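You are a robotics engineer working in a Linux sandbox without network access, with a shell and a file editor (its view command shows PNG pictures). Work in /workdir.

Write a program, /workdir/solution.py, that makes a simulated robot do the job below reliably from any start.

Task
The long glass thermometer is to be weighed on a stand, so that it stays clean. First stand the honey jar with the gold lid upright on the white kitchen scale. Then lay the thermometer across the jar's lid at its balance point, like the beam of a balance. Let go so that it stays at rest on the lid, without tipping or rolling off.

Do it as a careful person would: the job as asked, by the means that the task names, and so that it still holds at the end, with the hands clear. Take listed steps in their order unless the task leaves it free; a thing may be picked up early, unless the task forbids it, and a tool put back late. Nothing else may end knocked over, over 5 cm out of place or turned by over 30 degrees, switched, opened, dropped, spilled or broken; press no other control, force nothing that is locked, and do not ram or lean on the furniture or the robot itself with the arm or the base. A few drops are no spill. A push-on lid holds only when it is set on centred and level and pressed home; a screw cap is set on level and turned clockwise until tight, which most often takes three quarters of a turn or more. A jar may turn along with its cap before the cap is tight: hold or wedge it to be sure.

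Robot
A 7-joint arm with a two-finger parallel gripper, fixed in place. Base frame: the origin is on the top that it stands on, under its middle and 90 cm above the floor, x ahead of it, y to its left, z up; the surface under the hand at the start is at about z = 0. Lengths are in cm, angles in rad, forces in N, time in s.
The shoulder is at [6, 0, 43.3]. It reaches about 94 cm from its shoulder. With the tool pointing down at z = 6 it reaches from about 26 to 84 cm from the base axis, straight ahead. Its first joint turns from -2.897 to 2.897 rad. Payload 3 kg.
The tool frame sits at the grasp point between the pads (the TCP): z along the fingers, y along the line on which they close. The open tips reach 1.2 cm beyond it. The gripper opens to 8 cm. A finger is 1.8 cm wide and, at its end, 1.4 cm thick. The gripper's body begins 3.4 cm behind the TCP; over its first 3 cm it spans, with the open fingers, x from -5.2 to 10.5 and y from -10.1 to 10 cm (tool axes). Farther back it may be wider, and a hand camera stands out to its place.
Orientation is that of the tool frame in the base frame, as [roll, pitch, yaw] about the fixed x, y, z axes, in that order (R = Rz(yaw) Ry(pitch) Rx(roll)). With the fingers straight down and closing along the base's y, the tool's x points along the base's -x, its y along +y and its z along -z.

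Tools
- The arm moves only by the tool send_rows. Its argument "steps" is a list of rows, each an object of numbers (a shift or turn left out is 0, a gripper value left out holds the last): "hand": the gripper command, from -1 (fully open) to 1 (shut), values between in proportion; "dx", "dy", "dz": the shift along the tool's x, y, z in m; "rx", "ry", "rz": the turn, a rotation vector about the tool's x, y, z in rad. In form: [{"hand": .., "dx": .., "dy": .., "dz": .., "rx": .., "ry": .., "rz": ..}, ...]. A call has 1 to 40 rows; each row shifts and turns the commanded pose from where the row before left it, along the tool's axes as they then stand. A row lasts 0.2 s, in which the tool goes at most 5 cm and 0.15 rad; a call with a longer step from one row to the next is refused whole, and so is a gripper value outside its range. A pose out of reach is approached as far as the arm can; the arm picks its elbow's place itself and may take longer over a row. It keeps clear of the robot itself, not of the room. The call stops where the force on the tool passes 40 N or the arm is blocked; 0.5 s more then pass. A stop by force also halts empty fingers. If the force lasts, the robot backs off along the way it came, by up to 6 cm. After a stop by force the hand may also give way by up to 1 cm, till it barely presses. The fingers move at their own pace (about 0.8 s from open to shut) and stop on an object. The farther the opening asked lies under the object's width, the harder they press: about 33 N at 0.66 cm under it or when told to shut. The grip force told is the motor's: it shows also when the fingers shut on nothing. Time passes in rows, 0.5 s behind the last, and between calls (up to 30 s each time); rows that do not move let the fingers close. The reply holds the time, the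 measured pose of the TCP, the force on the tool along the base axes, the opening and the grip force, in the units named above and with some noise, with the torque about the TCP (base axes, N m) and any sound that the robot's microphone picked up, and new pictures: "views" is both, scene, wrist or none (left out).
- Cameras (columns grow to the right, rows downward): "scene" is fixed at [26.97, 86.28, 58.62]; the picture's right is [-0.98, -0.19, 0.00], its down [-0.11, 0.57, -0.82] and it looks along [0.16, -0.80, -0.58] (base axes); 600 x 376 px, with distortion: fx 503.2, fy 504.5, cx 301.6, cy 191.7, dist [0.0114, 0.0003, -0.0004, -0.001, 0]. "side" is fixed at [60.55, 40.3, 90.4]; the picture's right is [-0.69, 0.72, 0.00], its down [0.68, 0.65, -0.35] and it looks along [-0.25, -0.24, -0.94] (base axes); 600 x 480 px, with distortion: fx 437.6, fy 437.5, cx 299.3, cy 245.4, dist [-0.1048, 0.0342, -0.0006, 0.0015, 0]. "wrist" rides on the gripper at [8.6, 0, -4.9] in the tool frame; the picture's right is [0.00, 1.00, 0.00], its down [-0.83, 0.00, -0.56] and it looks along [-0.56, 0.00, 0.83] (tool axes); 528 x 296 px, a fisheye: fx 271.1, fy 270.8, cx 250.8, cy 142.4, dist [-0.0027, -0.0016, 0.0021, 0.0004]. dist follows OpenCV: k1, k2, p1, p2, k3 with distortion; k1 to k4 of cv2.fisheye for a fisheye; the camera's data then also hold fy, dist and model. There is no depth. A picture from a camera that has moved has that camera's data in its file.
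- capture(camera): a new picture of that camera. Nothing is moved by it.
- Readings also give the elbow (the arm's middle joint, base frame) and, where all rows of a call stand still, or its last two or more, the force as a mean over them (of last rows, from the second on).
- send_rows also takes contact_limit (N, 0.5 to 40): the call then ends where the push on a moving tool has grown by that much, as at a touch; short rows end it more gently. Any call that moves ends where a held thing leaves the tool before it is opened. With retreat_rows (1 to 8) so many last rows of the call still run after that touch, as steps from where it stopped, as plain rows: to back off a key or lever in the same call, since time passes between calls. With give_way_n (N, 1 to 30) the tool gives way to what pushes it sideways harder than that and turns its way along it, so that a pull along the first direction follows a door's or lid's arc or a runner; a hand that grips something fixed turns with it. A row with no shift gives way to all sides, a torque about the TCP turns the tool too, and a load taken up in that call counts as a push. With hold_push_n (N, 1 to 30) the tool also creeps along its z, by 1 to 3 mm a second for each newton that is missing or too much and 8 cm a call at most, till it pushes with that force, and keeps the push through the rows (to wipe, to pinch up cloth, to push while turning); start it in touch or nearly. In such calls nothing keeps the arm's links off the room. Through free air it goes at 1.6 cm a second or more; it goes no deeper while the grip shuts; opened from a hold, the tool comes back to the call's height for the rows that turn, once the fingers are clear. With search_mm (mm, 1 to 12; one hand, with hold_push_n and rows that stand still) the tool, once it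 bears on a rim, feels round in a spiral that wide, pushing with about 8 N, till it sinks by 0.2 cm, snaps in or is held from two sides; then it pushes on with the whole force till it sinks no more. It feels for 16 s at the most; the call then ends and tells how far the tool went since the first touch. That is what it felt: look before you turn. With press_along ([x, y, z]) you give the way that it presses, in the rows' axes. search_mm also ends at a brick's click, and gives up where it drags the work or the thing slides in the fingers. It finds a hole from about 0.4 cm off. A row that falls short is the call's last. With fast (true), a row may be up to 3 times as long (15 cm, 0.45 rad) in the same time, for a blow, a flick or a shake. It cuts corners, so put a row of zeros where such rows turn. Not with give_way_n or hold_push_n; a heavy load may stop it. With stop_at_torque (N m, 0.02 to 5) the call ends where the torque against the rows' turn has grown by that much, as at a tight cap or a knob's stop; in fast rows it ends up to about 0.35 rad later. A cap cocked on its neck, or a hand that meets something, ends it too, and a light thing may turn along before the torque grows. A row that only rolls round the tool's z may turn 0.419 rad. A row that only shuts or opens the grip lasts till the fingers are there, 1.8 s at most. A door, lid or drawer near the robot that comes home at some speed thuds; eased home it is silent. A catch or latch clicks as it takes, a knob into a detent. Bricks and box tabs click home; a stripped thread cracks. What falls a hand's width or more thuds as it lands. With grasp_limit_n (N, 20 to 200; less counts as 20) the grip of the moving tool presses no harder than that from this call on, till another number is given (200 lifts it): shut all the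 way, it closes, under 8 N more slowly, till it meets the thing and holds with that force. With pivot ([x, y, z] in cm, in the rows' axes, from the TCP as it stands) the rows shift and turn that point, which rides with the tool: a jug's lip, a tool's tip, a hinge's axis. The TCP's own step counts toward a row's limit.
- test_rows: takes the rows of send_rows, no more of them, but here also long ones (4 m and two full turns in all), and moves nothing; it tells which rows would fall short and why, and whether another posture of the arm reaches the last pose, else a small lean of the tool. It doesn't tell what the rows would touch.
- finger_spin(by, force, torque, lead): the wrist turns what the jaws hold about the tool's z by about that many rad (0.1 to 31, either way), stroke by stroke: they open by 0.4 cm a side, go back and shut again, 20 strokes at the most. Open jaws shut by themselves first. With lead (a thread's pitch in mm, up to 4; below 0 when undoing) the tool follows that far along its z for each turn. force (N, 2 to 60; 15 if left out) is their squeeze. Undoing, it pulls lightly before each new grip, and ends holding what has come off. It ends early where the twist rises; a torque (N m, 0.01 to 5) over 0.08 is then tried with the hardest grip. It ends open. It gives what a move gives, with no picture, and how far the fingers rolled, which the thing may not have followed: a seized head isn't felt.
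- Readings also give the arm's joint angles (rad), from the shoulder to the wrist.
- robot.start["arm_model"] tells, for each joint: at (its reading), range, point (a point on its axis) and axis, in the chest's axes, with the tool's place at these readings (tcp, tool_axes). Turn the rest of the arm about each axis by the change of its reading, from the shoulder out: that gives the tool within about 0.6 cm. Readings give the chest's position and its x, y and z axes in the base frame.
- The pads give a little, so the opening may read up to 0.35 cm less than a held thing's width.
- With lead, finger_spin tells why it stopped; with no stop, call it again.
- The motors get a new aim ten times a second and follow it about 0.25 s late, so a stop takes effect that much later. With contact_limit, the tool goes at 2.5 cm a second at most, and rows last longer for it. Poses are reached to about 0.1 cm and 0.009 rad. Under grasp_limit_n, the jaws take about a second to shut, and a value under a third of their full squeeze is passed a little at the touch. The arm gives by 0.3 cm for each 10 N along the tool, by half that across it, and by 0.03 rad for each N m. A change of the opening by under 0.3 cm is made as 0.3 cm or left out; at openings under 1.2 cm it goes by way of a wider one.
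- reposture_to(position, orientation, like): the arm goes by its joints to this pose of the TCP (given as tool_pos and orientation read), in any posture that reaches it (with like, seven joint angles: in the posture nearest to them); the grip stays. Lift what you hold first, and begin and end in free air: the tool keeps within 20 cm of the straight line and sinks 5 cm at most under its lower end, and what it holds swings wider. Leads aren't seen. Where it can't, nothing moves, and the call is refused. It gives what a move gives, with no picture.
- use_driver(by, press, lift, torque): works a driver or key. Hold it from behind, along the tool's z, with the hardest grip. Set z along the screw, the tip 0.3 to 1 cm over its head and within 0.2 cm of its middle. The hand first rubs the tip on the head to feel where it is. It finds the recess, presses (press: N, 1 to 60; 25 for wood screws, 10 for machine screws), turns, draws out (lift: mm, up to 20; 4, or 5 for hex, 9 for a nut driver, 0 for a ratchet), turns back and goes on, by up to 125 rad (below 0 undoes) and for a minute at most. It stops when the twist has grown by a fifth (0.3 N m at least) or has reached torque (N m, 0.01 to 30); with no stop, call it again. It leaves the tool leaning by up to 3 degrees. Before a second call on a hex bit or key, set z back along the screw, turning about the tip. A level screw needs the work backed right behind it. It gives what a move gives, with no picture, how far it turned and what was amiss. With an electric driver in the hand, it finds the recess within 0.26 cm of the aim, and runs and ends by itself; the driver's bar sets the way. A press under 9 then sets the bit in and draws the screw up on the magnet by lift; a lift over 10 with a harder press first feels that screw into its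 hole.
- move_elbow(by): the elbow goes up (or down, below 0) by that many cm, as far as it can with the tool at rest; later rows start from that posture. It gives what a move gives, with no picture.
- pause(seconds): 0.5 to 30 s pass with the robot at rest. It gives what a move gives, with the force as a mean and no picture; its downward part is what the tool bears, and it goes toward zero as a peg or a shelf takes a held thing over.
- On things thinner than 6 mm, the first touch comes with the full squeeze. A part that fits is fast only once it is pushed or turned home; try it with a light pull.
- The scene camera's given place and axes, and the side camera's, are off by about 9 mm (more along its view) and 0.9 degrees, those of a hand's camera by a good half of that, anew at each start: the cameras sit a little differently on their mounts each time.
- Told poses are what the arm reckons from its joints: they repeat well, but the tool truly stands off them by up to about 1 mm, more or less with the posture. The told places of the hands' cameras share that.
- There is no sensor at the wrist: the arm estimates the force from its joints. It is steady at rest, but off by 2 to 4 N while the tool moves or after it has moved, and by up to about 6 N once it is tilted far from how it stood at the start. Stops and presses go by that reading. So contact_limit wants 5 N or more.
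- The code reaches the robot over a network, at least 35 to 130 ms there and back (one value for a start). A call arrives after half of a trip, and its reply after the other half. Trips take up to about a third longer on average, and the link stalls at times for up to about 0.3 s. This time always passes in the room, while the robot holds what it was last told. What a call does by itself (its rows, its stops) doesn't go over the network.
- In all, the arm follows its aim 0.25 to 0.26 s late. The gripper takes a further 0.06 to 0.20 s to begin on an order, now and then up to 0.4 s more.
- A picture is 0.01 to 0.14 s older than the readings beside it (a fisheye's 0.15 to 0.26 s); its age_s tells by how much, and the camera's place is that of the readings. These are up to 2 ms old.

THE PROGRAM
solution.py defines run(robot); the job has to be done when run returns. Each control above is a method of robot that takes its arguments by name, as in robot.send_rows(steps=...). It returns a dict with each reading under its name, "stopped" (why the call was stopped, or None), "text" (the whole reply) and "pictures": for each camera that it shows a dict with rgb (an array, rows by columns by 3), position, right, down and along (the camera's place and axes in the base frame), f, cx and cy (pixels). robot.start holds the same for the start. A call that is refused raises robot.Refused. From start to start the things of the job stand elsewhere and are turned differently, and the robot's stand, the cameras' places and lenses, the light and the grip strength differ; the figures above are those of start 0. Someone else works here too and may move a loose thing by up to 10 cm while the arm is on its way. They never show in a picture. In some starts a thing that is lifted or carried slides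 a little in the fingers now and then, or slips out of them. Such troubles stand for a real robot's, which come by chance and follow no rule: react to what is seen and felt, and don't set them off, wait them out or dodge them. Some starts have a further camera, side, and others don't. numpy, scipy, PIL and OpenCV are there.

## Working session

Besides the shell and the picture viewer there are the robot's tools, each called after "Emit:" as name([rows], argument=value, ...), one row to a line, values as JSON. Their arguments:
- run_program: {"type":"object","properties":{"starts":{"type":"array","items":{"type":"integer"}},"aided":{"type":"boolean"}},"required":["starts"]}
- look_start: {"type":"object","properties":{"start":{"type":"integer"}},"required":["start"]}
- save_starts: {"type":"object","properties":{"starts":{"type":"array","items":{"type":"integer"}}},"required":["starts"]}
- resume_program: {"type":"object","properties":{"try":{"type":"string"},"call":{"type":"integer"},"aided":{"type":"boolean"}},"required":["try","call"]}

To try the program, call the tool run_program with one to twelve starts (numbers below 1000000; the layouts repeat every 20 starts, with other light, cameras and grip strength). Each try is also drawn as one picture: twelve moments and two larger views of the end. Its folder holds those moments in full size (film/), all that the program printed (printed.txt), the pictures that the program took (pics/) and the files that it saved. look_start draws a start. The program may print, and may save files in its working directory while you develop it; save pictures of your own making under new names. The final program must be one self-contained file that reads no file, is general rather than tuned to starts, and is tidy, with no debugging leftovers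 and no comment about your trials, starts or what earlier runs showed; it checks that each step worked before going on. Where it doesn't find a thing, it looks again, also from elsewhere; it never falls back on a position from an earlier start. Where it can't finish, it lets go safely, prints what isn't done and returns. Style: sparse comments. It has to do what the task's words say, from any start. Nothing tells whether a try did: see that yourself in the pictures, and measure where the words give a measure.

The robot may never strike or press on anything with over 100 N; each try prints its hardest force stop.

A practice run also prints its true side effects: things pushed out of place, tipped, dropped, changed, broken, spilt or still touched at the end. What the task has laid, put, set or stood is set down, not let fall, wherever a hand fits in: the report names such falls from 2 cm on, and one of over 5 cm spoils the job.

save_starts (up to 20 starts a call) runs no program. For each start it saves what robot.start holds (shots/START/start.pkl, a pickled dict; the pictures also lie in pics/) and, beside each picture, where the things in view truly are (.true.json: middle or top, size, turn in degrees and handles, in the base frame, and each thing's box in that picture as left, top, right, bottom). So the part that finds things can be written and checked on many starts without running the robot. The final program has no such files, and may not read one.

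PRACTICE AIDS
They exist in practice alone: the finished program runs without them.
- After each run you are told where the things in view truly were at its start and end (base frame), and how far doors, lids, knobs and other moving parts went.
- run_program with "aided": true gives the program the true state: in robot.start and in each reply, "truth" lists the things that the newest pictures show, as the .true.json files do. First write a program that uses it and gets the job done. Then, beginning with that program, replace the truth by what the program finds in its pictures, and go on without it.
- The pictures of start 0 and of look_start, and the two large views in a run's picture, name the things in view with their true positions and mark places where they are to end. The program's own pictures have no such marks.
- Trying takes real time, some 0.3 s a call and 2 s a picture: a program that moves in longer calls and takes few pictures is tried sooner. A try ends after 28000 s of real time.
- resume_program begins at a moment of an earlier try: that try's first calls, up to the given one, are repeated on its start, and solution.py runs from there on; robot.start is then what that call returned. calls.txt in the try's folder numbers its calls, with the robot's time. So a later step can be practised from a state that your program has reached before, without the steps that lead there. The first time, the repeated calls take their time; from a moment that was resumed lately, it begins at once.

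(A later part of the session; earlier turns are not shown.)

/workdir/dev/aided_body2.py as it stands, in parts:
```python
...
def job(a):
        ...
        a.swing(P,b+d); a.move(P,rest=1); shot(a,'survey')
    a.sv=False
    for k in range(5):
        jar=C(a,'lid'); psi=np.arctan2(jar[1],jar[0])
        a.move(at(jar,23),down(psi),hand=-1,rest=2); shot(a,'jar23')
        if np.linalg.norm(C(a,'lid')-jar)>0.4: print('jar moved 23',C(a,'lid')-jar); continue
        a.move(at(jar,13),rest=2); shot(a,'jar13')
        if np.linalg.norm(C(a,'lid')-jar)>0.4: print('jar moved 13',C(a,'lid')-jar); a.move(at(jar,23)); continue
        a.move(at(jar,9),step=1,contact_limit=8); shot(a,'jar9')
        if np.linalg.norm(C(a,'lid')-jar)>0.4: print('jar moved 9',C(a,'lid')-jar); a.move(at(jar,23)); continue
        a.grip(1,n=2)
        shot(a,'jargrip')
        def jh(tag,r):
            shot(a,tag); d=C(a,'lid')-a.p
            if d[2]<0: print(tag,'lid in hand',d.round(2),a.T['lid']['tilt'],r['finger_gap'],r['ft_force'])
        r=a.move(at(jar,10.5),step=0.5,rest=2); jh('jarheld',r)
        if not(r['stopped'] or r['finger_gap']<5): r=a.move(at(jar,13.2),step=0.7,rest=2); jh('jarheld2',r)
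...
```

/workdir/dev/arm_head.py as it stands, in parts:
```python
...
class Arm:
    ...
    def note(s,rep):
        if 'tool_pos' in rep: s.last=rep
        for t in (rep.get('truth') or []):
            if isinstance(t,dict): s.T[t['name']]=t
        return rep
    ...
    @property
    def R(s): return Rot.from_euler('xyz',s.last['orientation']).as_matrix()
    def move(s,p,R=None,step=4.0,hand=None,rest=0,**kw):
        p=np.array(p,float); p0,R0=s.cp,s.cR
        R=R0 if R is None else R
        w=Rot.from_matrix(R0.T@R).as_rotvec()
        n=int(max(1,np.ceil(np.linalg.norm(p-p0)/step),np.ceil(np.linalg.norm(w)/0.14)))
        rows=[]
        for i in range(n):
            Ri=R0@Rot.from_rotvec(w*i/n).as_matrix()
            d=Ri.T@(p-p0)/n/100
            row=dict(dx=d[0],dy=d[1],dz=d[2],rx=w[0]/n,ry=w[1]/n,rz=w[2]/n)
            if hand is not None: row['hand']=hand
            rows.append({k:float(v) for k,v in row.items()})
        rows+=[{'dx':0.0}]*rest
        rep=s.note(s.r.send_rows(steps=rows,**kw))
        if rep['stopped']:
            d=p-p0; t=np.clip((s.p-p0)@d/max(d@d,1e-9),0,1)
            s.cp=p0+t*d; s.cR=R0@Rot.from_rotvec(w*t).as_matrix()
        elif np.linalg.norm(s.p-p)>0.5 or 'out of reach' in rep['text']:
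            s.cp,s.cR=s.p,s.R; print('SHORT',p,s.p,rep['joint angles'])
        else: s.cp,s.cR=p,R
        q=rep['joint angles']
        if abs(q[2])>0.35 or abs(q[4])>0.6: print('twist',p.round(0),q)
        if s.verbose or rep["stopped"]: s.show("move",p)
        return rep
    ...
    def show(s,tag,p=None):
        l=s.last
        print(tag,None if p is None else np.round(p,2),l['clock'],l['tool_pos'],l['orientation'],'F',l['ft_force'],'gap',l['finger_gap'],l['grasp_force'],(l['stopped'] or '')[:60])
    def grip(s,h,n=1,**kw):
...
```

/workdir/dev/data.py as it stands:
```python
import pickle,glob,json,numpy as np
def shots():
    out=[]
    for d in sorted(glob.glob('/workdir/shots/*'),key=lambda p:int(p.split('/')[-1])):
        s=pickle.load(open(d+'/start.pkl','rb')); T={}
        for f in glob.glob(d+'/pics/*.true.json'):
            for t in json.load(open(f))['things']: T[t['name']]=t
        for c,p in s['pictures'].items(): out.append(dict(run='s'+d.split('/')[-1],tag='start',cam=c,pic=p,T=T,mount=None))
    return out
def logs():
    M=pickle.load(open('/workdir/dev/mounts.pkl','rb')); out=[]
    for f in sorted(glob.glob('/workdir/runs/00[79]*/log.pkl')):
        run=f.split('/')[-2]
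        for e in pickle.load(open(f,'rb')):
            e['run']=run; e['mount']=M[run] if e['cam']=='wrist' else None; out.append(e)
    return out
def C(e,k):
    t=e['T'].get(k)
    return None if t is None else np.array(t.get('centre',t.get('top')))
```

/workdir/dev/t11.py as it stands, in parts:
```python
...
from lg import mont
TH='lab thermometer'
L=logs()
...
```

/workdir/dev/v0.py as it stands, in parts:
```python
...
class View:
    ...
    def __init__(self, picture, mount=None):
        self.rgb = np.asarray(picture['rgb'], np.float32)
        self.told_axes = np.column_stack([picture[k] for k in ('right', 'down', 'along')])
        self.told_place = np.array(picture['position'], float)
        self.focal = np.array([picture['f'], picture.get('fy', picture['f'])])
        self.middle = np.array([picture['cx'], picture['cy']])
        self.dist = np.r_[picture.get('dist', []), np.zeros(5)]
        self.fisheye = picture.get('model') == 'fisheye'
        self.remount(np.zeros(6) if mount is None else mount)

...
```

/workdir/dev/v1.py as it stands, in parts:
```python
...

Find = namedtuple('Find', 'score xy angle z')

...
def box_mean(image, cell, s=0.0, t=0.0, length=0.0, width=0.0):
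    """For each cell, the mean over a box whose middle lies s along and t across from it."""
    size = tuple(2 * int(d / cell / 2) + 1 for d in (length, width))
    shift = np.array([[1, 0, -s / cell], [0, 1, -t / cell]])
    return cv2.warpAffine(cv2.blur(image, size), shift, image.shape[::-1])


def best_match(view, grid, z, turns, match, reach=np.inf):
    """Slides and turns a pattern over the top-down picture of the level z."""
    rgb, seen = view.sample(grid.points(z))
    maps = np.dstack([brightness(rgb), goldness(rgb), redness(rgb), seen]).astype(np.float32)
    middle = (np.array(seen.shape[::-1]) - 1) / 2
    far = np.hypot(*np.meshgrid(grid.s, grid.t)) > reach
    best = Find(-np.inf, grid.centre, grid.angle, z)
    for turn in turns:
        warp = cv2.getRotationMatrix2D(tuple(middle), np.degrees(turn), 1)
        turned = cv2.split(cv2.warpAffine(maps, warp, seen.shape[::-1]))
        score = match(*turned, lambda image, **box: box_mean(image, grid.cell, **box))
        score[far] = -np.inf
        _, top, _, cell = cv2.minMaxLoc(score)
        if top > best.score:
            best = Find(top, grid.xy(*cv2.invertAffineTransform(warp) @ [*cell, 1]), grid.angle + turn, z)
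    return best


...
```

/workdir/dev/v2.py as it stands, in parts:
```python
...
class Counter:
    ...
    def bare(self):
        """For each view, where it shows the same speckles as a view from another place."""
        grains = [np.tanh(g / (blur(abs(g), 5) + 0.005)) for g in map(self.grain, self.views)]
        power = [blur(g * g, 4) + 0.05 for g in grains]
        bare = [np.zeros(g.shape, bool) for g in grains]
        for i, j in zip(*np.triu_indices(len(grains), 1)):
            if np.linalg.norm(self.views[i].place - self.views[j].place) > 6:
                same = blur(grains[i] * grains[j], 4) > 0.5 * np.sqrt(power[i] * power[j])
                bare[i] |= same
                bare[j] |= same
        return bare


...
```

View /workdir/dev/b.png

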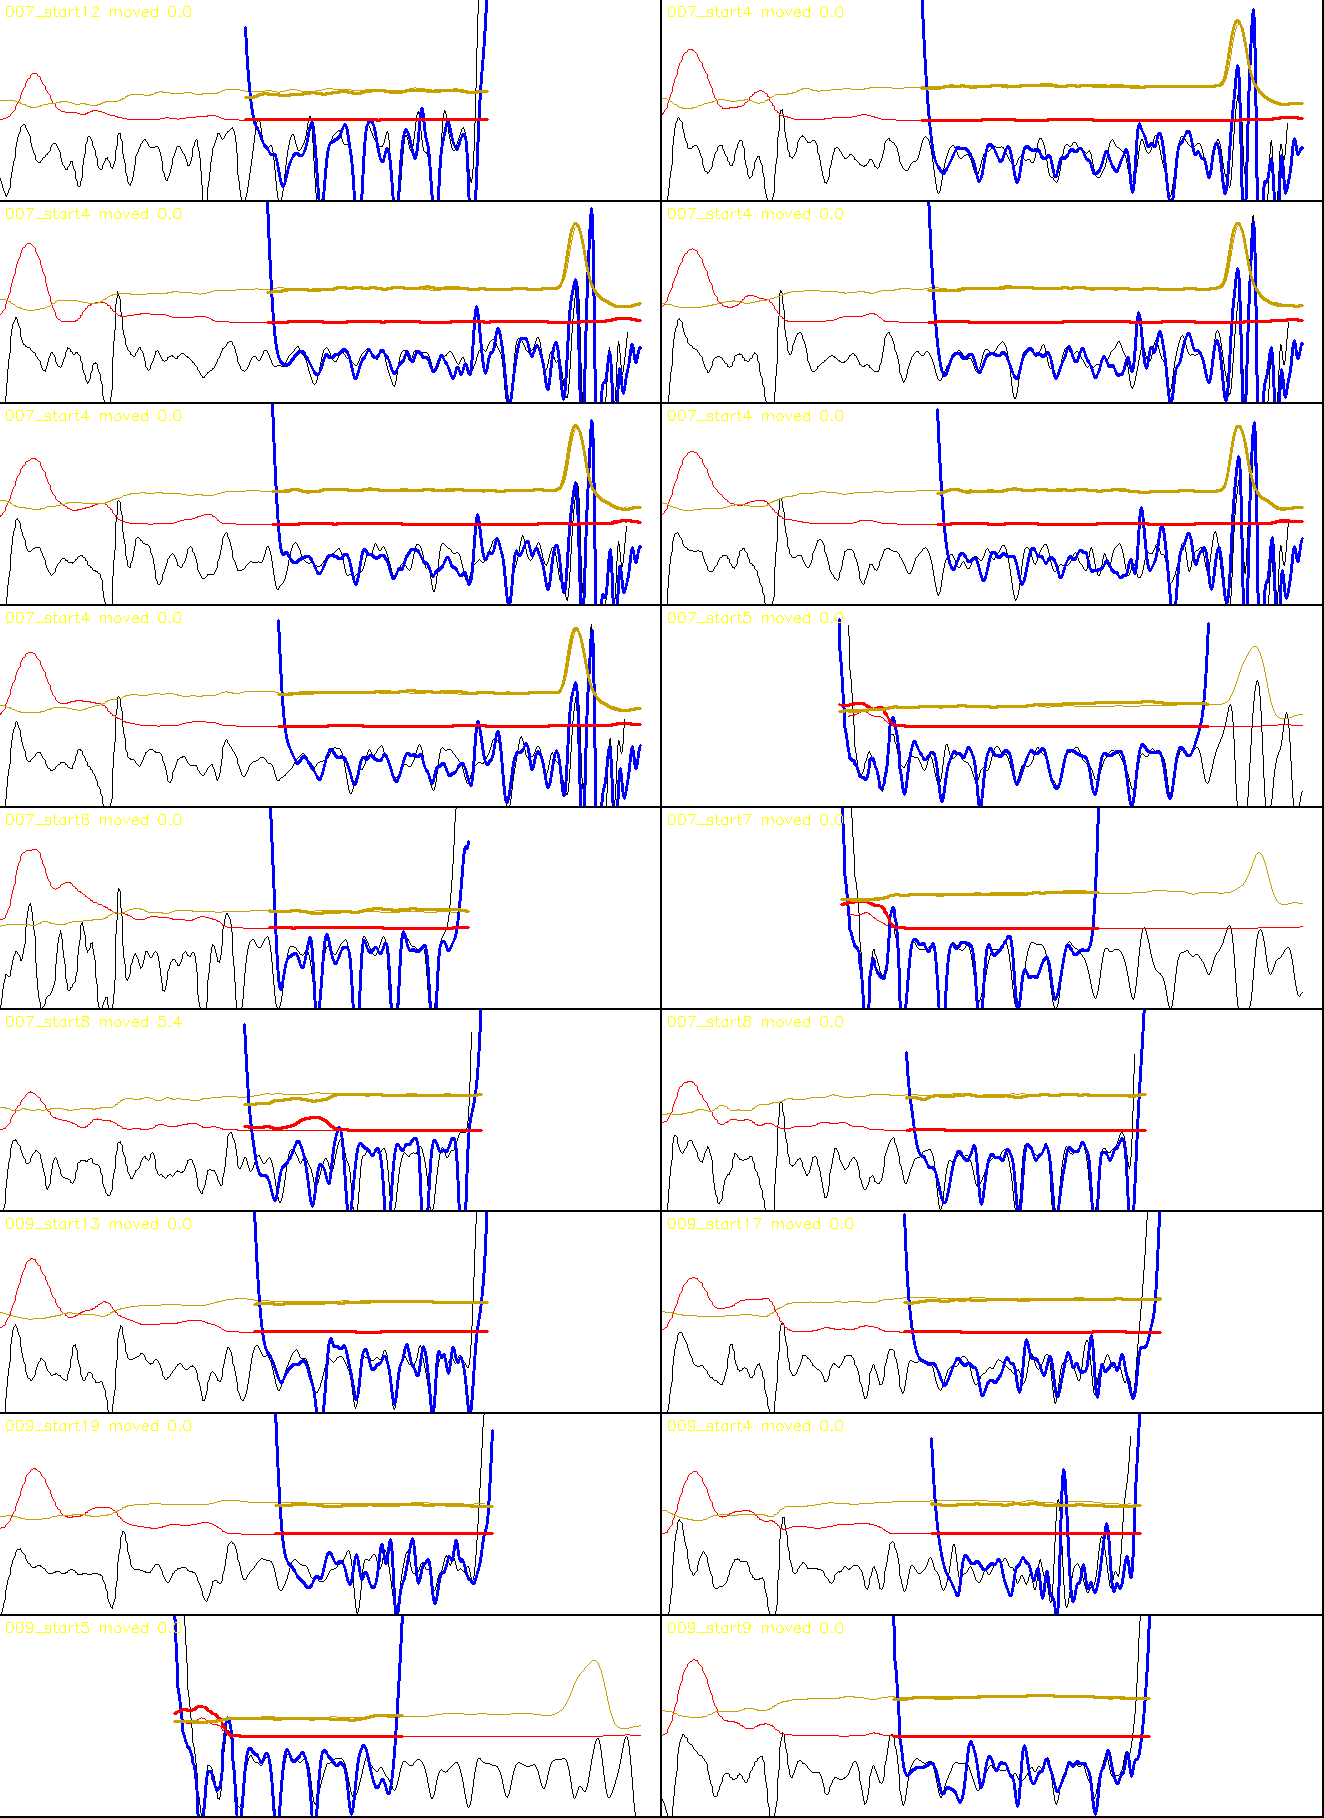

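```bash
cd /workdir/dev && cat > main.py <<'EOF'
"""Stands the honey jar on the kitchen scale and balances the thermometer on its lid.

Lengths are in cm and angles in rad, in the base frame; the counter is the level z = 0.
"""
from collections import namedtuple
from functools import partial

import cv2
import numpy as np
from scipy.optimize import least_squares
from scipy.spatial.transform import Rotation

SCALE_HALF, SCALE_TOP, PAN_SHIFT = (11.0, 8.5), 1.8, 1.8
JAR_RADIUS, JAR_HEIGHT = 3.5, 10.0
LID_RADIUS, LID_EDGE, LID_SKIRT = 2.89, 0.15, 1.45
STAND_TOP = SCALE_TOP + JAR_HEIGHT
# Places on the thermometer ("rod"), from its middle towards the yellow collar.
ROD_BULB, ROD_STRIP, ROD_BALANCE, ROD_COLLAR = -14.25, -10.2, 0.7, 12.9
ROD_HALF, ROD_RADIUS = 15.0, 0.55

SHOULDER, CAMERA_BEHIND = np.array([6.0, 0.0]), 8.6
LOOK_HEIGHT, SURVEY_HEIGHT = 27.0, 32.0
LID_GRIP, ROD_GRIP = -1.0, 1.3  # TCP height over the lid's top, and over what the rod lies on
OVERHANG = 6.5  # how far a handle may stand out from the foot of its thing

Find = namedtuple('Find', 'score xy angle z')


class Unfinished(Exception):
    pass


def unit(angle):
    return np.array([np.cos(angle), np.sin(angle)])


def across(u):
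    return np.array([-u[1], u[0]])


def heading(v):
    return np.arctan2(v[1], v[0])


def wrap(angle, period=2 * np.pi):
    return (angle + period / 2) % period - period / 2


def at(xy, z):
    return np.array([xy[0], xy[1], z], float)


def apart(a, b):
    return np.linalg.norm(a[:2] - b[:2])


def blur(image, sigma):
    return cv2.GaussianBlur(image, (0, 0), sigma)


def shrink(mask, rows, cols):
    return cv2.erode(mask.astype(np.uint8), np.ones((rows, cols))) > 0


class Grid:
    """A level raster around `centre`; s runs along `angle`, t across it."""

    def __init__(self, centre, half_length, half_width, cell, angle=0.0):
        self.centre, self.cell, self.angle = np.array(centre[:2], float), cell, angle
        self.s, self.t = (np.arange(-round(h / cell), round(h / cell) + 1) * cell for h in (half_length, half_width))
        self.axes = np.array([unit(angle), across(unit(angle))])

    def xy(self, col, row):
        return self.centre + (np.stack([col, row], -1) * self.cell + [self.s[0], self.t[0]]) @ self.axes

    def points(self, z):
        xy = self.xy(*np.meshgrid(np.arange(len(self.s)), np.arange(len(self.t))))
        return np.dstack([xy, np.full(xy.shape[:2], z)])

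    def lookup(self, mask, points, outside):
        cells = np.rint(((points[..., :2] - self.centre) @ self.axes.T - [self.s[0], self.t[0]]) / self.cell)
        col, row = np.moveaxis(np.clip(cells, -1, mask.shape[::-1]).astype(int) + 1, -1, 0)
        return np.pad(mask, 1, constant_values=outside)[row, col]


class View:
    """A picture with its camera; `mount` corrects the told pose (a turn and a shift in camera axes)."""

    def __init__(self, picture, mount=np.zeros(6)):
        self.rgb = np.asarray(picture['rgb'], np.float32)
        self.told_axes = np.column_stack([picture[k] for k in ('right', 'down', 'along')])
        self.told_place = np.array(picture['position'], float)
        self.focal = np.array([picture['f'], picture.get('fy', picture['f'])])
        self.middle = np.array([picture['cx'], picture['cy']])
        self.dist = np.r_[picture.get('dist', []), np.zeros(5)]
        self.fisheye = picture.get('model') == 'fisheye'
        self.remount(mount)

    def remount(self, mount):
        self.axes = self.told_axes @ Rotation.from_rotvec(mount[:3]).as_matrix()
        self.place = self.told_place + self.told_axes @ mount[3:]

    def project(self, points):
        x, y, z = np.moveaxis((points - self.place) @ self.axes, -1, 0)
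        k = self.dist
        if self.fisheye:
            r = np.hypot(x, y) + 1e-9
            a = np.arctan2(r, z)
            gain = a * np.polyval([k[3], k[2], k[1], k[0], 1], a * a) / r
            u, v, seen = x * gain, y * gain, a < 1.05
        else:
            x, y = x / np.maximum(z, 1e-3), y / np.maximum(z, 1e-3)
            q = x * x + y * y
            gain = np.polyval([k[4], k[1], k[0], 1], q)
            u = x * gain + 2 * k[2] * x * y + k[3] * (q + 2 * x * x)
            v = y * gain + 2 * k[3] * x * y + k[2] * (q + 2 * y * y)
            seen = q < 1.5
        pixels = np.stack([u, v], -1) * self.focal + self.middle
        return pixels, seen & np.all((pixels >= 0) & (pixels <= np.array(self.rgb.shape[1::-1]) - 1), -1)

    def sample(self, points):
        pixels, seen = self.project(points)
        pixels = np.where(seen[..., None], pixels, 0).astype(np.float32)
        return cv2.remap(self.rgb, pixels, None, cv2.INTER_LINEAR) * seen[..., None], seen

    def on_level(self, rays, z):
        return self.place + rays * ((z - self.place[2]) / rays[..., 2])[..., None]


def brightness(rgb):
    return np.log(rgb.mean(-1) + 12)


def goldness(rgb):
    r, g, b = np.moveaxis(rgb, -1, 0)
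    return np.maximum(np.minimum(r, g) - b, 0) / (np.maximum(r, g) + 20)


def redness(rgb):
    r, g, b = np.moveaxis(rgb, -1, 0)
    return np.maximum(r - g - abs(g - b), 0) / (r + 20)


def box_mean(cell, image, s=0.0, t=0.0, length=0.0, width=0.0):
    """For each cell, the mean over a box whose middle lies s along and t across from it."""
    image = cv2.blur(image, tuple(2 * int(d / cell / 2) + 1 for d in (length, width)))
    if s or t:
        image = cv2.warpAffine(image, np.array([[1, 0, -s / cell], [0, 1, -t / cell]]), image.shape[::-1])
    return image


def best_match(view, grid, z, degrees, pattern, reach):
    """Slides and turns a pattern over the top-down picture of the level z."""
    rgb, seen = view.sample(grid.points(z))
    maps = np.dstack([brightness(rgb), goldness(rgb), redness(rgb), seen]).astype(np.float32)
    size = seen.shape[::-1]
    near = (np.hypot(*np.meshgrid(grid.s, grid.t)) <= reach).astype(np.uint8)
    best = Find(-np.inf, grid.centre, grid.angle, z)
    for turn in degrees:
        warp = cv2.getRotationMatrix2D(((size[0] - 1) / 2, (size[1] - 1) / 2), float(turn), 1)
        score = pattern(*cv2.split(cv2.warpAffine(maps, warp, size)), partial(box_mean, grid.cell))
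        _, top, _, cell = cv2.minMaxLoc(score, near)
        if top > best.score:
            xy = grid.xy(*cv2.invertAffineTransform(warp) @ [*cell, 1])
            best = Find(top, xy, grid.angle + np.radians(turn), z)
    return best


def scale_pattern(light, gold, red, seen, box):
    """A bright rectangle on a darker ground."""
    a, b = SCALE_HALF
    inside = box(seen, length=2, width=2) > 0.99
    fall_s = np.tanh((box(light, s=-0.35, length=0.6) - box(light, s=0.35, length=0.6)) / 0.8) * inside
    fall_t = np.tanh((box(light, t=-0.35, width=0.6) - box(light, t=0.35, width=0.6)) / 0.8) * inside
    return (box(fall_s, s=a, width=2 * b - 3) - box(fall_s, s=-a, width=2 * b - 3)
            + box(fall_t, t=b, length=2 * a - 3) - box(fall_t, t=-b, length=2 * a - 3)) / 4


def rod_pattern(light, gold, red, seen, box):
    """A thin bright strip with a red bulb at one end and a yellow collar at the other."""
    inside = box(seen, length=1, width=2.6) > 0.99

    def ridge(image, length, width, typical):
        image = box(image, length=length, width=width)
        flank = np.maximum(box(image, t=1.0, width=0.6), box(image, t=-1.0, width=0.6))
        return np.tanh((image - flank) / typical) * inside

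    line = ridge(light, 0, 0.5, 0.8)
    strip = box(line, s=(ROD_STRIP + ROD_COLLAR) / 2, length=ROD_COLLAR - ROD_STRIP)
    start = box(line, s=ROD_STRIP + 0.5, length=1) - box(line, s=ROD_STRIP - 0.5, length=1)
    ends = box(ridge(gold, 0.7, 0.7, 0.3), s=ROD_COLLAR) + box(ridge(red, 1.2, 0.4, 0.25), s=ROD_BULB)
    return 0.4 * strip + 0.1 * start + 0.25 * ends


def find_scale(view, near, reach):
    grid = Grid(near, reach + 15, reach + 15, 0.35)
    rough = best_match(view, grid, SCALE_TOP, np.arange(0, 180, 3), scale_pattern, reach)
    grid = Grid(rough.xy, 14, 12, 0.1, rough.angle)
    scale = best_match(view, grid, SCALE_TOP, np.arange(-2, 2.1, 0.5), scale_pattern, 1)
    return scale if scale.score > (0.35 if view.fisheye else 0.55) else None


def display_side(view, scale):
    """Above 0 if the dark display and key lie at the end that the scale's angle points to."""
    grid = Grid(scale.xy, 10, 7.5, 0.1, scale.angle)
    rgb, seen = view.sample(grid.points(SCALE_TOP))
    dark = cv2.morphologyEx(brightness(rgb), cv2.MORPH_BLACKHAT, np.ones((35, 35)))
    ahead, behind = seen & (grid.s > 6), seen & (grid.s < -6)
    return dark[ahead].mean() - dark[behind].mean() if min(ahead.mean(), behind.mean()) > 0.1 else 0.0


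def find_rod(view, near, reach, level=0.0):
    z = level + ROD_RADIUS
    rough = best_match(view, Grid(near, reach + 17, reach + 17, 0.22), z, np.arange(0, 360, 2), rod_pattern, reach)
    rod = best_match(view, Grid(rough.xy, 18, 3, 0.05, rough.angle), z, np.arange(-1.6, 1.7, 0.2), rod_pattern, 1)
    return rod if rod.score > 0.3 else None


def strip_profile(view, rod, grip):
    """The strip beside the place `grip`: its offset and contrast, and its numerals and tints lengthwise."""
    grid = Grid(grip - 2.5 * unit(heading(grip - view.place[:2])), 4.8, 1.1, 0.05, rod.angle)
    rgb, seen = view.sample(grid.points(rod.z))
    light = brightness(rgb)
    section = cv2.blur(light.mean(1)[None], (11, 1))[0]
    row = np.argmax(section)
    band = abs(grid.t - grid.t[row]) < 0.17
    shade, colour = light[band].mean(0)[None], np.log(rgb[band].mean(0) + 12)
    tints = cv2.blur(np.diff(colour).T, (15, 1))
    numerals = (blur(shade, 2) - blur(shade, 10))[0]
    return grid.t[row], section[row] - section.min(), numerals, tints - np.median(tints, 1, keepdims=True)


def rod_stayed(before, after, rod, grip):
    """Whether two close views show the rod in the same place, lengthwise too."""
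    (t0, contrast0, numerals0, tints0), (t1, contrast1, numerals1, tints1) = (
        strip_profile(view, rod, grip) for view in (before, after))
    if contrast0 < 0.5:
        return True
    shift = np.argmax(np.correlate(numerals0, numerals1[18:-18])) - 18
    return contrast1 > contrast0 / 2 and abs(t1 - t0) < 0.4 and abs(shift) < 8 and abs(tints1 - tints0).max() < 0.07


def find_lid(view, near, reach, z=(JAR_HEIGHT + STAND_TOP) / 2):
    """The middle of the lid's top; its height follows from its apparent size."""
    grid = Grid(near, reach + 6, reach + 6, 0.2)
    rgb, _ = view.sample(grid.points(z))
    radius = np.hypot(*np.mgrid[-25:26, -25:26]) * grid.cell
    disc, ring = radius < LID_RADIUS, (radius > LID_RADIUS + 0.5) & (radius < LID_RADIUS + 2)
    score = cv2.filter2D(goldness(rgb), -1, disc / disc.sum() - ring / ring.sum())
    _, contrast, _, cell = cv2.minMaxLoc(score, (np.hypot(*np.meshgrid(grid.s, grid.t)) <= reach).astype(np.uint8))
    if contrast < 0.06:
        return None
    lid = fit_lid(view, at(grid.xy(*cell), z))
    return lid if lid.score > 0.45 and abs(lid.z - z) < 0.6 + 0.07 * np.linalg.norm(view.place - at(lid.xy, z)) else None


def fit_lid(view, guess):
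    """Fits the outline: the top rim on the far side, the skirt's rim on the near side."""
    spokes = np.array([at(unit(a), 0) for a in np.linspace(0, 2 * np.pi, 90, endpoint=False)])
    radii = np.arange(LID_RADIUS - 1.2, LID_RADIUS + 1.2, 0.04)
    top = guess
    for _ in range(3):
        drop = np.where(spokes @ (view.place - top) > LID_RADIUS, LID_SKIRT, LID_EDGE)
        points = (top - np.outer(drop, [0, 0, 1]))[:, None] + spokes[:, None] * radii[:, None]
        rgb, seen = view.sample(points)
        gold = cv2.blur(goldness(rgb), (7, 1))
        fall = (gold[:, :-10] - gold[:, 10:]) * shrink(seen, 1, 19)[:, 5:-5]
        good = fall.max(1) > 0.1
        if good.sum() < 15:
            return Find(0.0, top[:2], 0.0, top[2])
        rays = points[np.arange(len(spokes)), fall.argmax(1) + 5][good] - view.place

        def miss(c):
            return np.linalg.norm(view.on_level(rays, c[2] - drop[good])[:, :2] - c[:2], axis=1) - LID_RADIUS

        top = least_squares(lambda c: np.r_[miss(c), 0.05 * (c[2] - guess[2])], top, loss='soft_l1', f_scale=0.05).x
    return Find(np.sum(abs(miss(top)) < 0.15) / len(spokes), top[:2], 0.0, top[2])


def matching_patches(a, b, half=15, search=18):
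    """Yields pairs of cells at which two top-down pictures show the same speckles."""
    edge = half + search
    for row in range(edge, a.shape[0] - edge, 26):
        for col in range(edge, a.shape[1] - edge, 26):
            patch = a[row - half:row + half + 1, col - half:col + half + 1]
            if not patch.all() or not b[row, col]:
                continue
            area = b[row - edge:row + edge + 1, col - edge:col + edge + 1]
            score = cv2.matchTemplate(area, patch, cv2.TM_CCOEFF_NORMED)
            _, top, _, (c, r) = cv2.minMaxLoc(score)
            if top > 0.45 and np.sum(score > 0.7 * top) < 25 and min(c, r) > 0 and max(c, r) < 2 * search:
                dc, dr = ((p[0] - p[2]) / (2 * (p[0] - 2 * p[1] + p[2]))
                          for p in (score[r, c - 1:c + 2], score[r - 1:r + 2, c]))
                yield (col, row), (col + c + dc - search, row + r + dr - search)


class Counter:
    """The wrist camera's views of the speckled top; they give the camera's true mount and the free space."""

    def __init__(self, centre):
        self.grid = Grid(centre, 48, 48, 0.16)
        self.mount = np.zeros(6)
        self.views, self.ties = [], []

    def grain(self, view):
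        rgb, seen = view.sample(self.grid.points(0.0))
        light = brightness(rgb)
        return (blur(light, 0.8) - blur(light, 3)) * shrink(seen, 13, 13)

    def add(self, view):
        grain = self.grain(view)
        for old in self.views[-4:] if len(self.views) < 8 else []:
            cells = np.array(list(matching_patches(grain, self.grain(old))))
            if len(cells) > 5:
                here, there = (np.c_[self.grid.xy(*cells[:, k].T), np.zeros(len(cells))] for k in (0, 1))
                self.ties.append((view, (here - view.place) @ view.axes, old, old.project(there)[0]))
        self.views.append(view)
        self.mount = least_squares(self.misfit, self.mount, loss='cauchy', f_scale=0.7).x
        self.misfit(self.mount)

    def misfit(self, mount):
        for view in self.views:
            view.remount(mount)
        errors = [(b.project(a.on_level(rays @ a.axes.T, 0.0))[0] - pixels).ravel() for a, rays, b, pixels in self.ties]
        return np.concatenate([mount / [0.01, 0.01, 0.01, 0.5, 0.5, 0.5], *errors])

    def bare_masks(self):
        """For each view, where it shows the same speckles as a view from another place."""
        grains = [np.tanh(g / (blur(abs(g), 5) + 0.005)) for g in map(self.grain, self.views)]
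        power = [blur(g * g, 4) + 0.05 for g in grains]
        masks = [np.zeros(g.shape, np.uint8) for g in grains]
        for i, j in zip(*np.triu_indices(len(grains), 1)):
            if np.linalg.norm(self.views[i].place - self.views[j].place) > 6:
                same = blur(grains[i] * grains[j], 4) > 0.5 * np.sqrt(power[i] * power[j])
                masks[i] |= same
                masks[j] |= same
        masks = [cv2.morphologyEx(m, cv2.MORPH_CLOSE, np.ones((7, 7))) for m in masks]
        return [shrink(cv2.morphologyEx(m, cv2.MORPH_OPEN, np.ones((21, 21))), 7, 7) for m in masks]

    def obstacles(self, scale, jar):
        """Two tests of places: whether anything stands there, and whether anything tall may stand or hang there."""
        ground = self.grid.points(0.0)
        s, t = np.moveaxis((ground[..., :2] - scale.xy) @ Grid(scale.xy, 0, 0, 1, scale.angle).axes.T, -1, 0)
        off_scale = np.maximum(abs(s) - SCALE_HALF[0], abs(t) - SCALE_HALF[1])
        masks = [mask | (off_scale < 2.5) for mask in self.bare_masks()]
        bare = np.any(masks, 0)
        doubt = cv2.distanceTransform(bare.astype(np.uint8), cv2.DIST_L2, 5) * self.grid.cell < OVERHANG
        columns, hidden = ground[doubt], False
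        for z in np.arange(4.0, 25.0, 2.0):
            crossed = [self.grid.lookup(mask, view.on_level(columns + [0, 0, z] - view.place, 0.0), False)
                       for view, mask in zip(self.views, masks) if view.place[2] > z + 2]
            hidden = hidden | ~np.any(crossed, 0)
        doubt[doubt] = hidden
        doubt |= np.linalg.norm(ground[..., :2] - jar, axis=-1) < JAR_RADIUS + 1.5
        return (partial(self.grid.lookup, mask, outside=True) for mask in (~bare | (off_scale < 1), doubt))


def outline(yaw, *boxes):
    """Points that fill boxes (from, to, half width) lying along `yaw`."""
    return np.concatenate([Grid((a + b) / 2 * unit(yaw), (b - a) / 2, w, 0.5, yaw).points(0)[..., :2].reshape(-1, 2)
                           for a, b, w in boxes])


class Arm:
    """Moves the hand with its fingers straight down; at `yaw` the wrist camera looks that way."""

    def __init__(self, robot):
        self.robot, self.state = robot, robot.start
        self.take_reading()

    def take_reading(self):
        self.place = np.array(self.state['tool_pos'], float)
        self.axes = Rotation.from_euler('xyz', self.state['orientation']).as_matrix()

    @property
    def gap(self):
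        return self.state['finger_gap']

    @staticmethod
    def feasible(xy, yaw):
        """The nearest yaw that the last joint allows at this place."""
        bearing = heading(xy[:2] - SHOULDER)
        return bearing + np.clip(wrap(yaw - bearing - 0.78) + 0.78, -1.9, 3.45)

    def swing(self, place, yaw):
        q, bearing, yaw = self.state['joint angles'], heading(place[:2] - SHOULDER), self.feasible(place, yaw)
        orientation = [np.pi, 0.0, float(wrap(yaw + np.pi))]
        like = [float(v) for v in (bearing, q[1], 0, q[3], 0, q[5], bearing - yaw)]
        try:
            self.state = self.robot.reposture_to(position=place.tolist(), orientation=orientation, like=like)
        except self.robot.Refused:
            return False
        if self.state['stopped']:
            self.take_reading()
            return False
        self.place, self.axes = place.copy(), Rotation.from_euler('xyz', orientation).as_matrix()
        return True

    def move(self, place, step=3.0, **limits):
        """Goes in a straight line and tells whether it got there."""
        way = place - self.place
        count = int(np.clip(np.ceil(np.linalg.norm(way) / step), 1, 40))
        row = dict(zip(('dx', 'dy', 'dz'), (way @ self.axes / count / 100).tolist()))
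        self.state = self.robot.send_rows(steps=[row] * count, **limits)
        arrived = not self.state['stopped'] and np.linalg.norm(self.state['tool_pos'] - place) < 0.6
        self.place = place.copy() if arrived else np.array(self.state['tool_pos'], float)
        return arrived

    def rise(self, z, step=3.0):
        return self.place[2] >= z or self.move(at(self.place, z), step)

    def touch_down(self, floor, step):
        """Lowers the hand till it meets something twice at the same height; False if nothing is met."""
        xy, last = self.place[:2], np.inf
        for _ in range(4):
            if self.move(at(xy, floor), step, contact_limit=5.5):
                return False
            if last - self.place[2] < 0.3:
                break
            last = self.place[2]
        return True

    def set_gap(self, gap, rows=2, **limits):
        self.state = self.robot.send_rows(steps=[{'hand': 1 - gap / 4}] * rows, **limits)

    def picture(self):
        self.state = self.robot.send_rows(steps=[{'dx': 0.0}] * 2, views='wrist')
        return self.state['pictures']['wrist']


class Job:
    def __init__(self, robot):
        self.robot, self.arm = robot, Arm(robot)
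        self.fixed_cameras = [name for name in robot.start['pictures'] if name != 'wrist']
        self.counter = self.scale = self.lid = self.rod = None
        self.picked_at = None
        self.jar_stands = self.rod_laid = False
        self.bumps, self.doubted_rod = [], None

    @property
    def pan(self):
        return self.scale.xy - PAN_SHIFT * unit(self.scale.angle)

    def look(self):
        return View(self.arm.picture(), self.counter.mount)

    def overview(self):
        view = self.look()
        self.counter.add(view)
        return view

    def look_at(self, xy, yaw, height):
        """A view of the place from about the given side, with the arm neither folded up nor stretched out."""
        self.arm.rise(22)
        for turn in sorted(np.arange(-3.0, 3.1, 0.2), key=abs):
            place = xy - 10.5 * unit(yaw + turn)
            usable = abs(wrap(self.arm.feasible(place, yaw + turn) - yaw - turn)) < 0.01
            if usable and 42 < np.linalg.norm(place) < 70 and self.arm.swing(at(place, height), yaw + turn):
                break
        return self.overview()

    def spot(self, find):
        """A rough place of a thing, from the fixed cameras."""
        for name in self.fixed_cameras:
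            view = View(self.robot.capture(camera=name)['pictures'][name])
            found = find(view, view.on_level(view.axes[:, 2], 0.0), 45)
            if found:
                return found
        return None

    def locate(self, name, find, last, yaw=None):
        """Looks where a thing was last seen, then with the fixed cameras and from other sides."""
        for turn in (0.0, 1.2, -1.2, 2.4, 0.6):
            if turn or not last:
                last = self.spot(find) or last
            near = last.xy if last else self.counter.grid.centre + 12 * unit(2 * turn)
            view = self.look_at(near, (heading(near) if yaw is None else yaw) + turn, LOOK_HEIGHT)
            found = find(view, near, 14 if last and not turn else 35)
            if found:
                return found
        raise Unfinished(f'the {name} was not found')

    def survey(self):
        self.scale, self.lid, self.rod = things = [self.spot(find) for find in (find_scale, find_lid, find_rod)]
        scene = View(self.robot.start['pictures'][self.fixed_cameras[0]])
        places = [thing.xy for thing in things if thing] or [scene.on_level(scene.axes[:, 2], 0.0)[:2]]
        bearing = heading(np.mean(places, 0))
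        self.counter = Counter(56 * unit(bearing))
        self.arm.set_gap(8)
        for turn in (0.0, 1.4, 2.8):
            if self.arm.swing(at(50 * unit(bearing), SURVEY_HEIGHT), bearing + turn):
                self.overview()
        near, reach = (self.scale.xy, 14) if self.scale else (self.counter.grid.centre, 40)
        finds = [find_scale(view, near, reach) for view in self.counter.views]
        best = max(filter(None, finds), key=lambda found: found.score, default=None)
        self.scale = best or self.locate('scale', find_scale, self.scale)
        if sum(display_side(view, self.scale) for view in self.counter.views) < 0:
            self.scale = self.scale._replace(angle=self.scale.angle + np.pi)

    def track_scale(self, found):
        if found:
            self.scale = found._replace(angle=self.scale.angle + wrap(found.angle - self.scale.angle, np.pi))
        return found is not None

    def jar_on_pan(self, view):
        """Whether the view shows the jar standing on the scale, near the middle of the pan."""
        lid = find_lid(view, self.lid.xy, 13, STAND_TOP)
        self.lid = lid or self.lid
        self.track_scale(find_scale(view, self.scale.xy, 13))
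        return lid is not None and abs(lid.z - STAND_TOP) < 0.9 and apart(lid.xy, self.pan) < 2.5

    def let_go(self):
        """Opens gently, so that a round thing settles between the fingers, and lifts them clear."""
        if self.arm.gap < 2:
            self.arm.set_gap(1.6, rows=5)
        self.arm.set_gap(8 if self.arm.gap > 4 else 4, rows=4)
        self.picked_at = None
        self.arm.rise(self.arm.place[2] + 4, step=1)

    def put_back(self):
        """Sets what the hand still holds down where it was picked up."""
        arm, home = self.arm, self.picked_at
        if home is not None and arm.gap > 0.5:
            if apart(arm.place, home) > 0.5:
                arm.rise(13.2 if arm.gap > 4 else 16.5, step=1)
                arm.move(at(home, arm.place[2]), step=1.5)
            arm.touch_down(home[2] - 0.6, step=0.3)
        self.let_go()

    def grip_jar(self):
        arm, lid = self.arm, self.lid
        top = min((JAR_HEIGHT, STAND_TOP), key=lambda z: abs(z - lid.z))
        for height, slack, limits in ((3.0, 1.0, {}), (LID_GRIP, 0.6, {'contact_limit': 8})):
            if not arm.move(at(lid.xy, top + height), step=2 if height > 0 else 1, **limits):
                return False
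            now = find_lid(self.look(), lid.xy, 12, top)
            self.lid = now or lid
            if not now or apart(now.xy, lid.xy) > slack:
                return False
            lid = now
        self.picked_at = arm.place
        arm.set_gap(0, grasp_limit_n=200)
        return 5.2 < arm.gap < 6.6

    def holds_jar(self, view):
        z = self.arm.place[2] - LID_GRIP
        lid = find_lid(view, self.arm.place, 2, z)
        return self.arm.gap > 5.2 and lid is not None and abs(lid.z - z) < 0.5

    def carry_jar(self):
        arm = self.arm
        carry = STAND_TOP + LID_GRIP + 2.4
        for z in (arm.place[2] + 1.2, carry):
            if not (arm.move(at(arm.place, z), step=0.6) and self.holds_jar(self.look())):
                return False
        for _ in range(4):
            if not arm.move(at(self.pan, carry), step=1.5):
                return False
            if not self.track_scale(find_scale(self.look(), self.scale.xy, 13)):
                if not self.track_scale(self.spot(find_scale)):
                    return False
            elif apart(self.pan, arm.place) < 0.8:
                touched = arm.touch_down(JAR_HEIGHT + LID_GRIP, step=0.3)
                self.track_scale(find_scale(self.look(), self.scale.xy, 13))
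                if arm.gap < 5.2 or (touched and apart(self.pan, arm.place) < 2):
                    return True
                arm.rise(carry, step=0.6)
        return False

    def stand_jar(self):
        arm = self.arm
        if self.lid and arm.rise(22) and arm.swing(at(self.lid.xy, 23), heading(self.lid.xy)):
            view = self.overview()
            lid = find_lid(view, self.lid.xy, 14)
            if lid and lid.z > STAND_TOP - 0.9 and self.jar_on_pan(view):
                return True
            if lid and apart(lid.xy, self.lid.xy) < 5:
                self.lid = lid
                if self.grip_jar() and self.carry_jar():
                    self.lid = self.lid._replace(xy=arm.place[:2])
                    self.let_go()
                    return arm.rise(22) and self.jar_on_pan(self.overview())
                if self.picked_at is not None:
                    self.put_back()
                self.track_scale(self.locate('scale', find_scale, self.scale))
        arm.set_gap(8)
        self.lid = self.locate('jar', find_lid, self.lid)
        return False

    def find_room(self, spots, shape):
        """The first of the spots where `shape` is least hindered, and whether it is clear there."""
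        for looks_left in (3, 2, 1, 0):
            _, in_doubt = self.counter.obstacles(self.scale, self.lid.xy)
            doubts = in_doubt(spots[:, None] + shape)
            bumped = [any(apart(spot, bump) < 3 for bump in self.bumps) for spot in spots]
            best = np.argmin(doubts.sum(1) + 1000 * np.array(bumped))
            if not doubts[best].any() or not looks_left or not self.look_down(spots[best], shape[doubts[best]]):
                return spots[best], not doubts[best].any() and not bumped[best]

    def look_down(self, spot, offsets):
        """Looks straight down past the outermost of the places spot + offsets, unless that was done before."""
        outer = offsets[np.argmax(np.linalg.norm(offsets, axis=1))]
        group = offsets[np.linalg.norm(offsets - outer, axis=1) < 7]
        outward = unit(heading(group.mean(0)))
        camera = spot + outward * (np.max(group @ outward) + 2)
        yaw = self.arm.feasible(camera, heading(-outward))
        place = at(camera + CAMERA_BEHIND * unit(yaw), LOOK_HEIGHT)
        if any(apart(view.place, camera) < 2 for view in self.counter.views) or np.linalg.norm(place[:2]) < 40:
            return False
        return self.arm.swing(place, yaw) and self.overview() is not None

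    def grip_rod(self, grip, yaw, level):
        arm, rod = self.arm, self.rod
        arm.set_gap(3)
        if not arm.swing(at(grip, LOOK_HEIGHT), yaw):
            return False
        close = None
        for height, step in ((8.5, 1.5), (ROD_GRIP, 0.5)):
            if not arm.move(at(grip, level + height), step, contact_limit=6) and arm.place[2] > level + ROD_GRIP + 0.3:
                if arm.place[2] > level + 2.8:
                    self.bumps.append(grip)
                return False
            if level:
                continue
            view = self.look()
            if close is None:
                close, now = view, find_rod(view, rod.xy, 12)
                if not now or apart(now.xy, rod.xy) > 1.5 or abs(wrap(now.angle - rod.angle)) > 0.05:
                    return False
                side = across(unit(now.angle))
                grip = grip + side * ((now.xy - grip) @ side)
            elif not rod_stayed(close, view, rod, grip):
                if self.doubted_rod is None or apart(self.doubted_rod, rod.xy) > 0.5:
                    self.doubted_rod = rod.xy
                    return False
        self.picked_at = arm.place
        arm.set_gap(0, grasp_limit_n=20)
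        return self.holds_rod()

    def holds_rod(self):
        return 0.6 < self.arm.gap < 1.5

    def pull_rod_clear(self, grip, balance, hand, rod_shape):
        """Draws the gripped rod over the counter to where the hand has room over its balance point."""
        arm = self.arm
        taken, in_doubt = self.counter.obstacles(self.scale, self.lid.xy)
        shifts = np.array([r * unit(a) for r in range(3, 14) for a in np.linspace(0, 2 * np.pi, 24, endpoint=False)])
        cost = in_doubt(balance + shifts[:, None] + np.r_[hand, rod_shape]).sum(1) + 0.1 * np.hypot(*shifts.T)
        for part in (0.33, 0.67, 1.0):
            way = part * shifts[:, None]
            cost += in_doubt(grip + way + hand).sum(1) + 5 * taken(balance + way + rod_shape).sum(1)
        start = arm.place
        if arm.move(start + [0, 0, 0.3]):
            arm.move(arm.place + at(shifts[np.argmin(cost)], 0), step=0.5, contact_limit=7)
        self.rod = self.rod._replace(xy=self.rod.xy + arm.place[:2] - start[:2])
        arm.move(at(arm.place, start[2]), step=0.3, contact_limit=6)
        self.let_go()

    def carry_rod(self, offset):
        """Lays the rod, held `offset` from its balance point, across the lid."""
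        arm = self.arm
        carry = STAND_TOP + ROD_GRIP + 3.5
        for z, step in ((arm.place[2] + 1.5, 0.5), (carry, 2)):
            if not (arm.move(at(arm.place, z), step) and self.holds_rod()):
                return False
        for _ in range(4):
            if not (arm.move(at(self.lid.xy + offset, carry), step=2) and self.holds_rod()):
                return False
            self.jar_stands = self.jar_on_pan(self.look())
            if not self.jar_stands:
                return False
            if apart(self.lid.xy + offset, arm.place) < 1:
                arm.move(at(self.lid.xy + offset, STAND_TOP + ROD_GRIP + 1.2), step=1)
                touched = arm.touch_down(STAND_TOP + ROD_GRIP - 0.8, step=0.1)
                lid = find_lid(self.look(), self.lid.xy, 5, STAND_TOP)
                if touched and lid and apart(lid.xy, self.lid.xy) < 0.8:
                    return True
                arm.rise(carry, step=1)
        return False

    def rod_on_lid(self):
        """The rod, if it is seen lying still on the lid."""
        for turn in (0.0, np.pi):
            view = self.look_at(self.lid.xy, heading(self.lid.xy) + turn, SURVEY_HEIGHT)
            self.jar_on_pan(view)
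            first = find_rod(view, self.lid.xy, 5, STAND_TOP)
            for _ in range(3 if first else 0):
                self.robot.pause(seconds=3)
                second = find_rod(self.look(), self.lid.xy, 5, STAND_TOP)
                if second and apart(first.xy, second.xy) < 0.25:
                    return second
                first = second or first
        return None

    def lay_rod(self):
        rod = self.rod_on_lid() if self.rod_laid else None
        level = STAND_TOP if rod else 0.0
        if rod and apart(rod.xy + ROD_BALANCE * unit(rod.angle), self.lid.xy) < 1.2:
            return True
        self.rod_laid = False
        self.arm.set_gap(8)
        yaw = self.rod and heading(self.rod.xy) + wrap(self.rod.angle - heading(self.rod.xy), np.pi)
        self.rod = rod = rod or self.locate('thermometer', find_rod, self.rod, yaw)
        yaw = heading(rod.xy) + wrap(rod.angle - heading(rod.xy), np.pi)
        grip = balance = rod.xy + ROD_BALANCE * unit(rod.angle)
        hand, rod_shape = outline(yaw, (-3.3, 3.3, 10.5), (-11, 5.2, 3)), outline(yaw, (-ROD_HALF, ROD_HALF, 0.5))
        if not level:
            spots = balance + np.outer(sorted(np.arange(-13, 13.1, 0.5), key=abs), unit(yaw))
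            grip, clear = self.find_room(spots[:7], np.r_[hand, rod_shape])
            if not clear:
                grip, _ = self.find_room(spots, hand)
        if not self.grip_rod(grip, yaw, level):
            self.let_go()
        elif apart(grip, balance) > 1.6:
            self.pull_rod_clear(grip, balance, hand, rod_shape)
        elif self.carry_rod(grip - balance):
            self.let_go()
            self.rod_laid = True
        else:
            self.put_back()
        self.rod_laid |= bool(level)
        self.arm.rise(22 if self.rod_laid else LOOK_HEIGHT)
        return False

    def work(self):
        self.survey()
        for _ in range(16):
            if not self.jar_stands:
                self.jar_stands = self.stand_jar()
            elif self.lay_rod():
                return
        raise Unfinished('too many attempts failed')


def run(robot):
    job = Job(robot)
    try:
        job.work()
        print('Done: the jar stands on the scale and the thermometer rests on its lid.')
    except (Unfinished, robot.Refused) as reason:
        if job.picked_at is not None:
            job.put_back()
        job.arm.rise(22)
        left = 'the thermometer is not balanced on the lid'
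        print(f"Not done ({reason}): {left if job.jar_stands else 'the jar is not on the scale and ' + left}.")
EOF
cat > t12.py <<'EOF'
from main import *
from data import *
TH='lab thermometer'
W=[e for e in logs() if e['cam']=='wrist' and e['run']!='007_start4']
for a,b in zip(W,W[1:]):
    if a['tag']=='rod8' and b['tag']=='rod1' and b['p'][2]<2:
        mv=C(b,TH)-C(a,TH); ang=np.radians(a['T'][TH]['yaw']); rod=Find(1,C(a,TH)[:2],ang,0.55)
        va,vb=View(a['pic'],a['mount']),View(b['pic'],b['mount']); g=b['p'][:2]
        (t0,c0,n0,x0),(t1,c1,n1,x1)=strip_profile(va,rod,g),strip_profile(vb,rod,g)
        print(a['run'],mv[:2].round(1),rod_stayed(va,vb,rod,g),'t %.2f %.2f c %.2f %.2f'%(t0,t1,c0,c1),np.argmax(np.correlate(n0,n1[18:-18]))-18,abs(x1-x0).max(1).round(3))
EOF
python t12.py
```

```text
007_start12 [0. 0.] True t 0.00 0.00 c 1.15 1.06 -1 [0.009 0.009]
007_start6 [0. 0.] True t -0.10 -0.15 c 1.14 1.08 0 [0.015 0.063]
007_start7 [0. 0.] True t 0.00 0.05 c 1.13 1.06 -1 [0.069 0.02 ]
007_start8 [-3.6 -4. ] False t -0.05 0.05 c 1.23 1.14 6 [0.12  0.018]
007_start8 [0. 0.] True t 0.25 0.25 c 1.21 1.16 -2 [0.013 0.014]
009_start13 [0. 0.] True t -0.20 -0.20 c 1.20 1.11 -1 [0.023 0.009]
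009_start17 [0. 0.] True t 0.00 0.05 c 1.13 1.06 -1 [0.024 0.007]
009_start19 [-9.6  1.7] False t 0.10 -0.20 c 1.11 0.07 -7 [0.023 0.028]
009_start19 [0. 0.] True t 0.05 0.00 c 1.16 1.06 -1 [0.022 0.011]
009_start4 [1.4 8.9] False t -0.05 -0.45 c 1.16 0.07 9 [0.023 0.028]
009_start4 [0. 0.] True t -0.10 -0.10 c 1.12 1.03 -1 [0.014 0.006]
009_start5 [-4.8 -7.7] False t -0.40 0.55 c 1.12 0.08 4 [0.141 0.027]
009_start5 [0. 0.] True t -0.30 -0.30 c 1.18 1.11 1 [0.062 0.02 ]
009_start9 [0. 0.] True t -0.10 -0.15 c 1.18 1.13 -1 [0.018 0.01 ]
```

```bash
cd /workdir/dev && sed -i 's/abs(tints1 - tints0).max() < 0.07/abs(tints1 - tints0).max() < 0.08/' main.py && cat > trace.py <<'EOF'


# ---- development trace, not part of the final program ----
import pickle as _pk, time as _tm
_J = []
def _f(v):
    if isinstance(v, Find): return '<%.2f %.2f,%.2f %.0fd z%.2f>' % (v.score, *v.xy[:2], np.degrees(v.angle), v.z)
    if isinstance(v, np.ndarray): return str(v.round(2).tolist()) if v.size < 5 else 'arr'
    if isinstance(v, tuple): return ' '.join(map(_f, v))
    if isinstance(v, (float, np.floating)): return '%.2f' % v
    return str(v) if isinstance(v, (bool, np.bool_, type(None), int)) else '.'
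_out = open('trace.txt', 'w')
def _wrap(owner, name, show=False):
    fn = owner[name] if isinstance(owner, dict) else getattr(owner, name)
    def g(*a, **k):
        r = fn(*a, **k)
        s = _J[0].arm.state if _J else {}
        line = '%6.1f %s(%s) -> %s' % (s.get('clock', 0), name, _f(tuple(a[1:])), _f(r))
        if owner is Arm: line += ' p%s F%s gap %s q%s %s' % (s['tool_pos'], s['ft_force'], s['finger_gap'], np.round(s['joint angles'], 1).tolist(), (s['stopped'] or '')[:70])
        print(line, file=_out, flush=True)
        if show and (show is True or not r): print(line)
        return r
    owner.__setitem__(name, g) if isinstance(owner, dict) else setattr(owner, name, g)
for _n in ('find_scale', 'find_lid', 'find_rod', 'display_side'): _wrap(globals(), _n)
_wrap(globals(), 'rod_stayed', 'bad')
for _n in ('move', 'touch_down', 'set_gap'): _wrap(Arm, _n)
_wrap(Arm, 'swing', 'bad')
for _n in ('grip_jar', 'holds_jar', 'carry_jar', 'stand_jar', 'grip_rod', 'carry_rod', 'jar_on_pan'): _wrap(Job, _n, 'bad')
for _n in ('find_room', 'pull_rod_clear', 'put_back', 'rod_on_lid'): _wrap(Job, _n, True)
for _n in ('look_down', 'lay_rod', 'locate', 'spot'): _wrap(Job, _n)
_init = Job.__init__
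def _i(self, robot):
    _init(self, robot); _J[:] = [self]
Job.__init__ = _i
_run = run
def run(robot):
    try: _run(robot)
    finally:
        j = _J[0]
        print('clock', j.arm.state['clock'], 'views', len(j.counter.views))
        _pk.dump(dict(centre=j.counter.grid.centre, mount=j.counter.mount, scale=tuple(j.scale), lid=tuple(j.lid), rod=tuple(j.rod),
                      views=[{**v.__dict__, 'rgb': v.rgb.astype(np.uint8)} for v in j.counter.views]), open('state.pkl', 'wb'))
EOF
cat main.py trace.py > ../solution.py && python -m pyflakes main.py 2>&1 | head; wc -l main.py
```

```text
python3.13: No module named pyflakes
745 main.py
```

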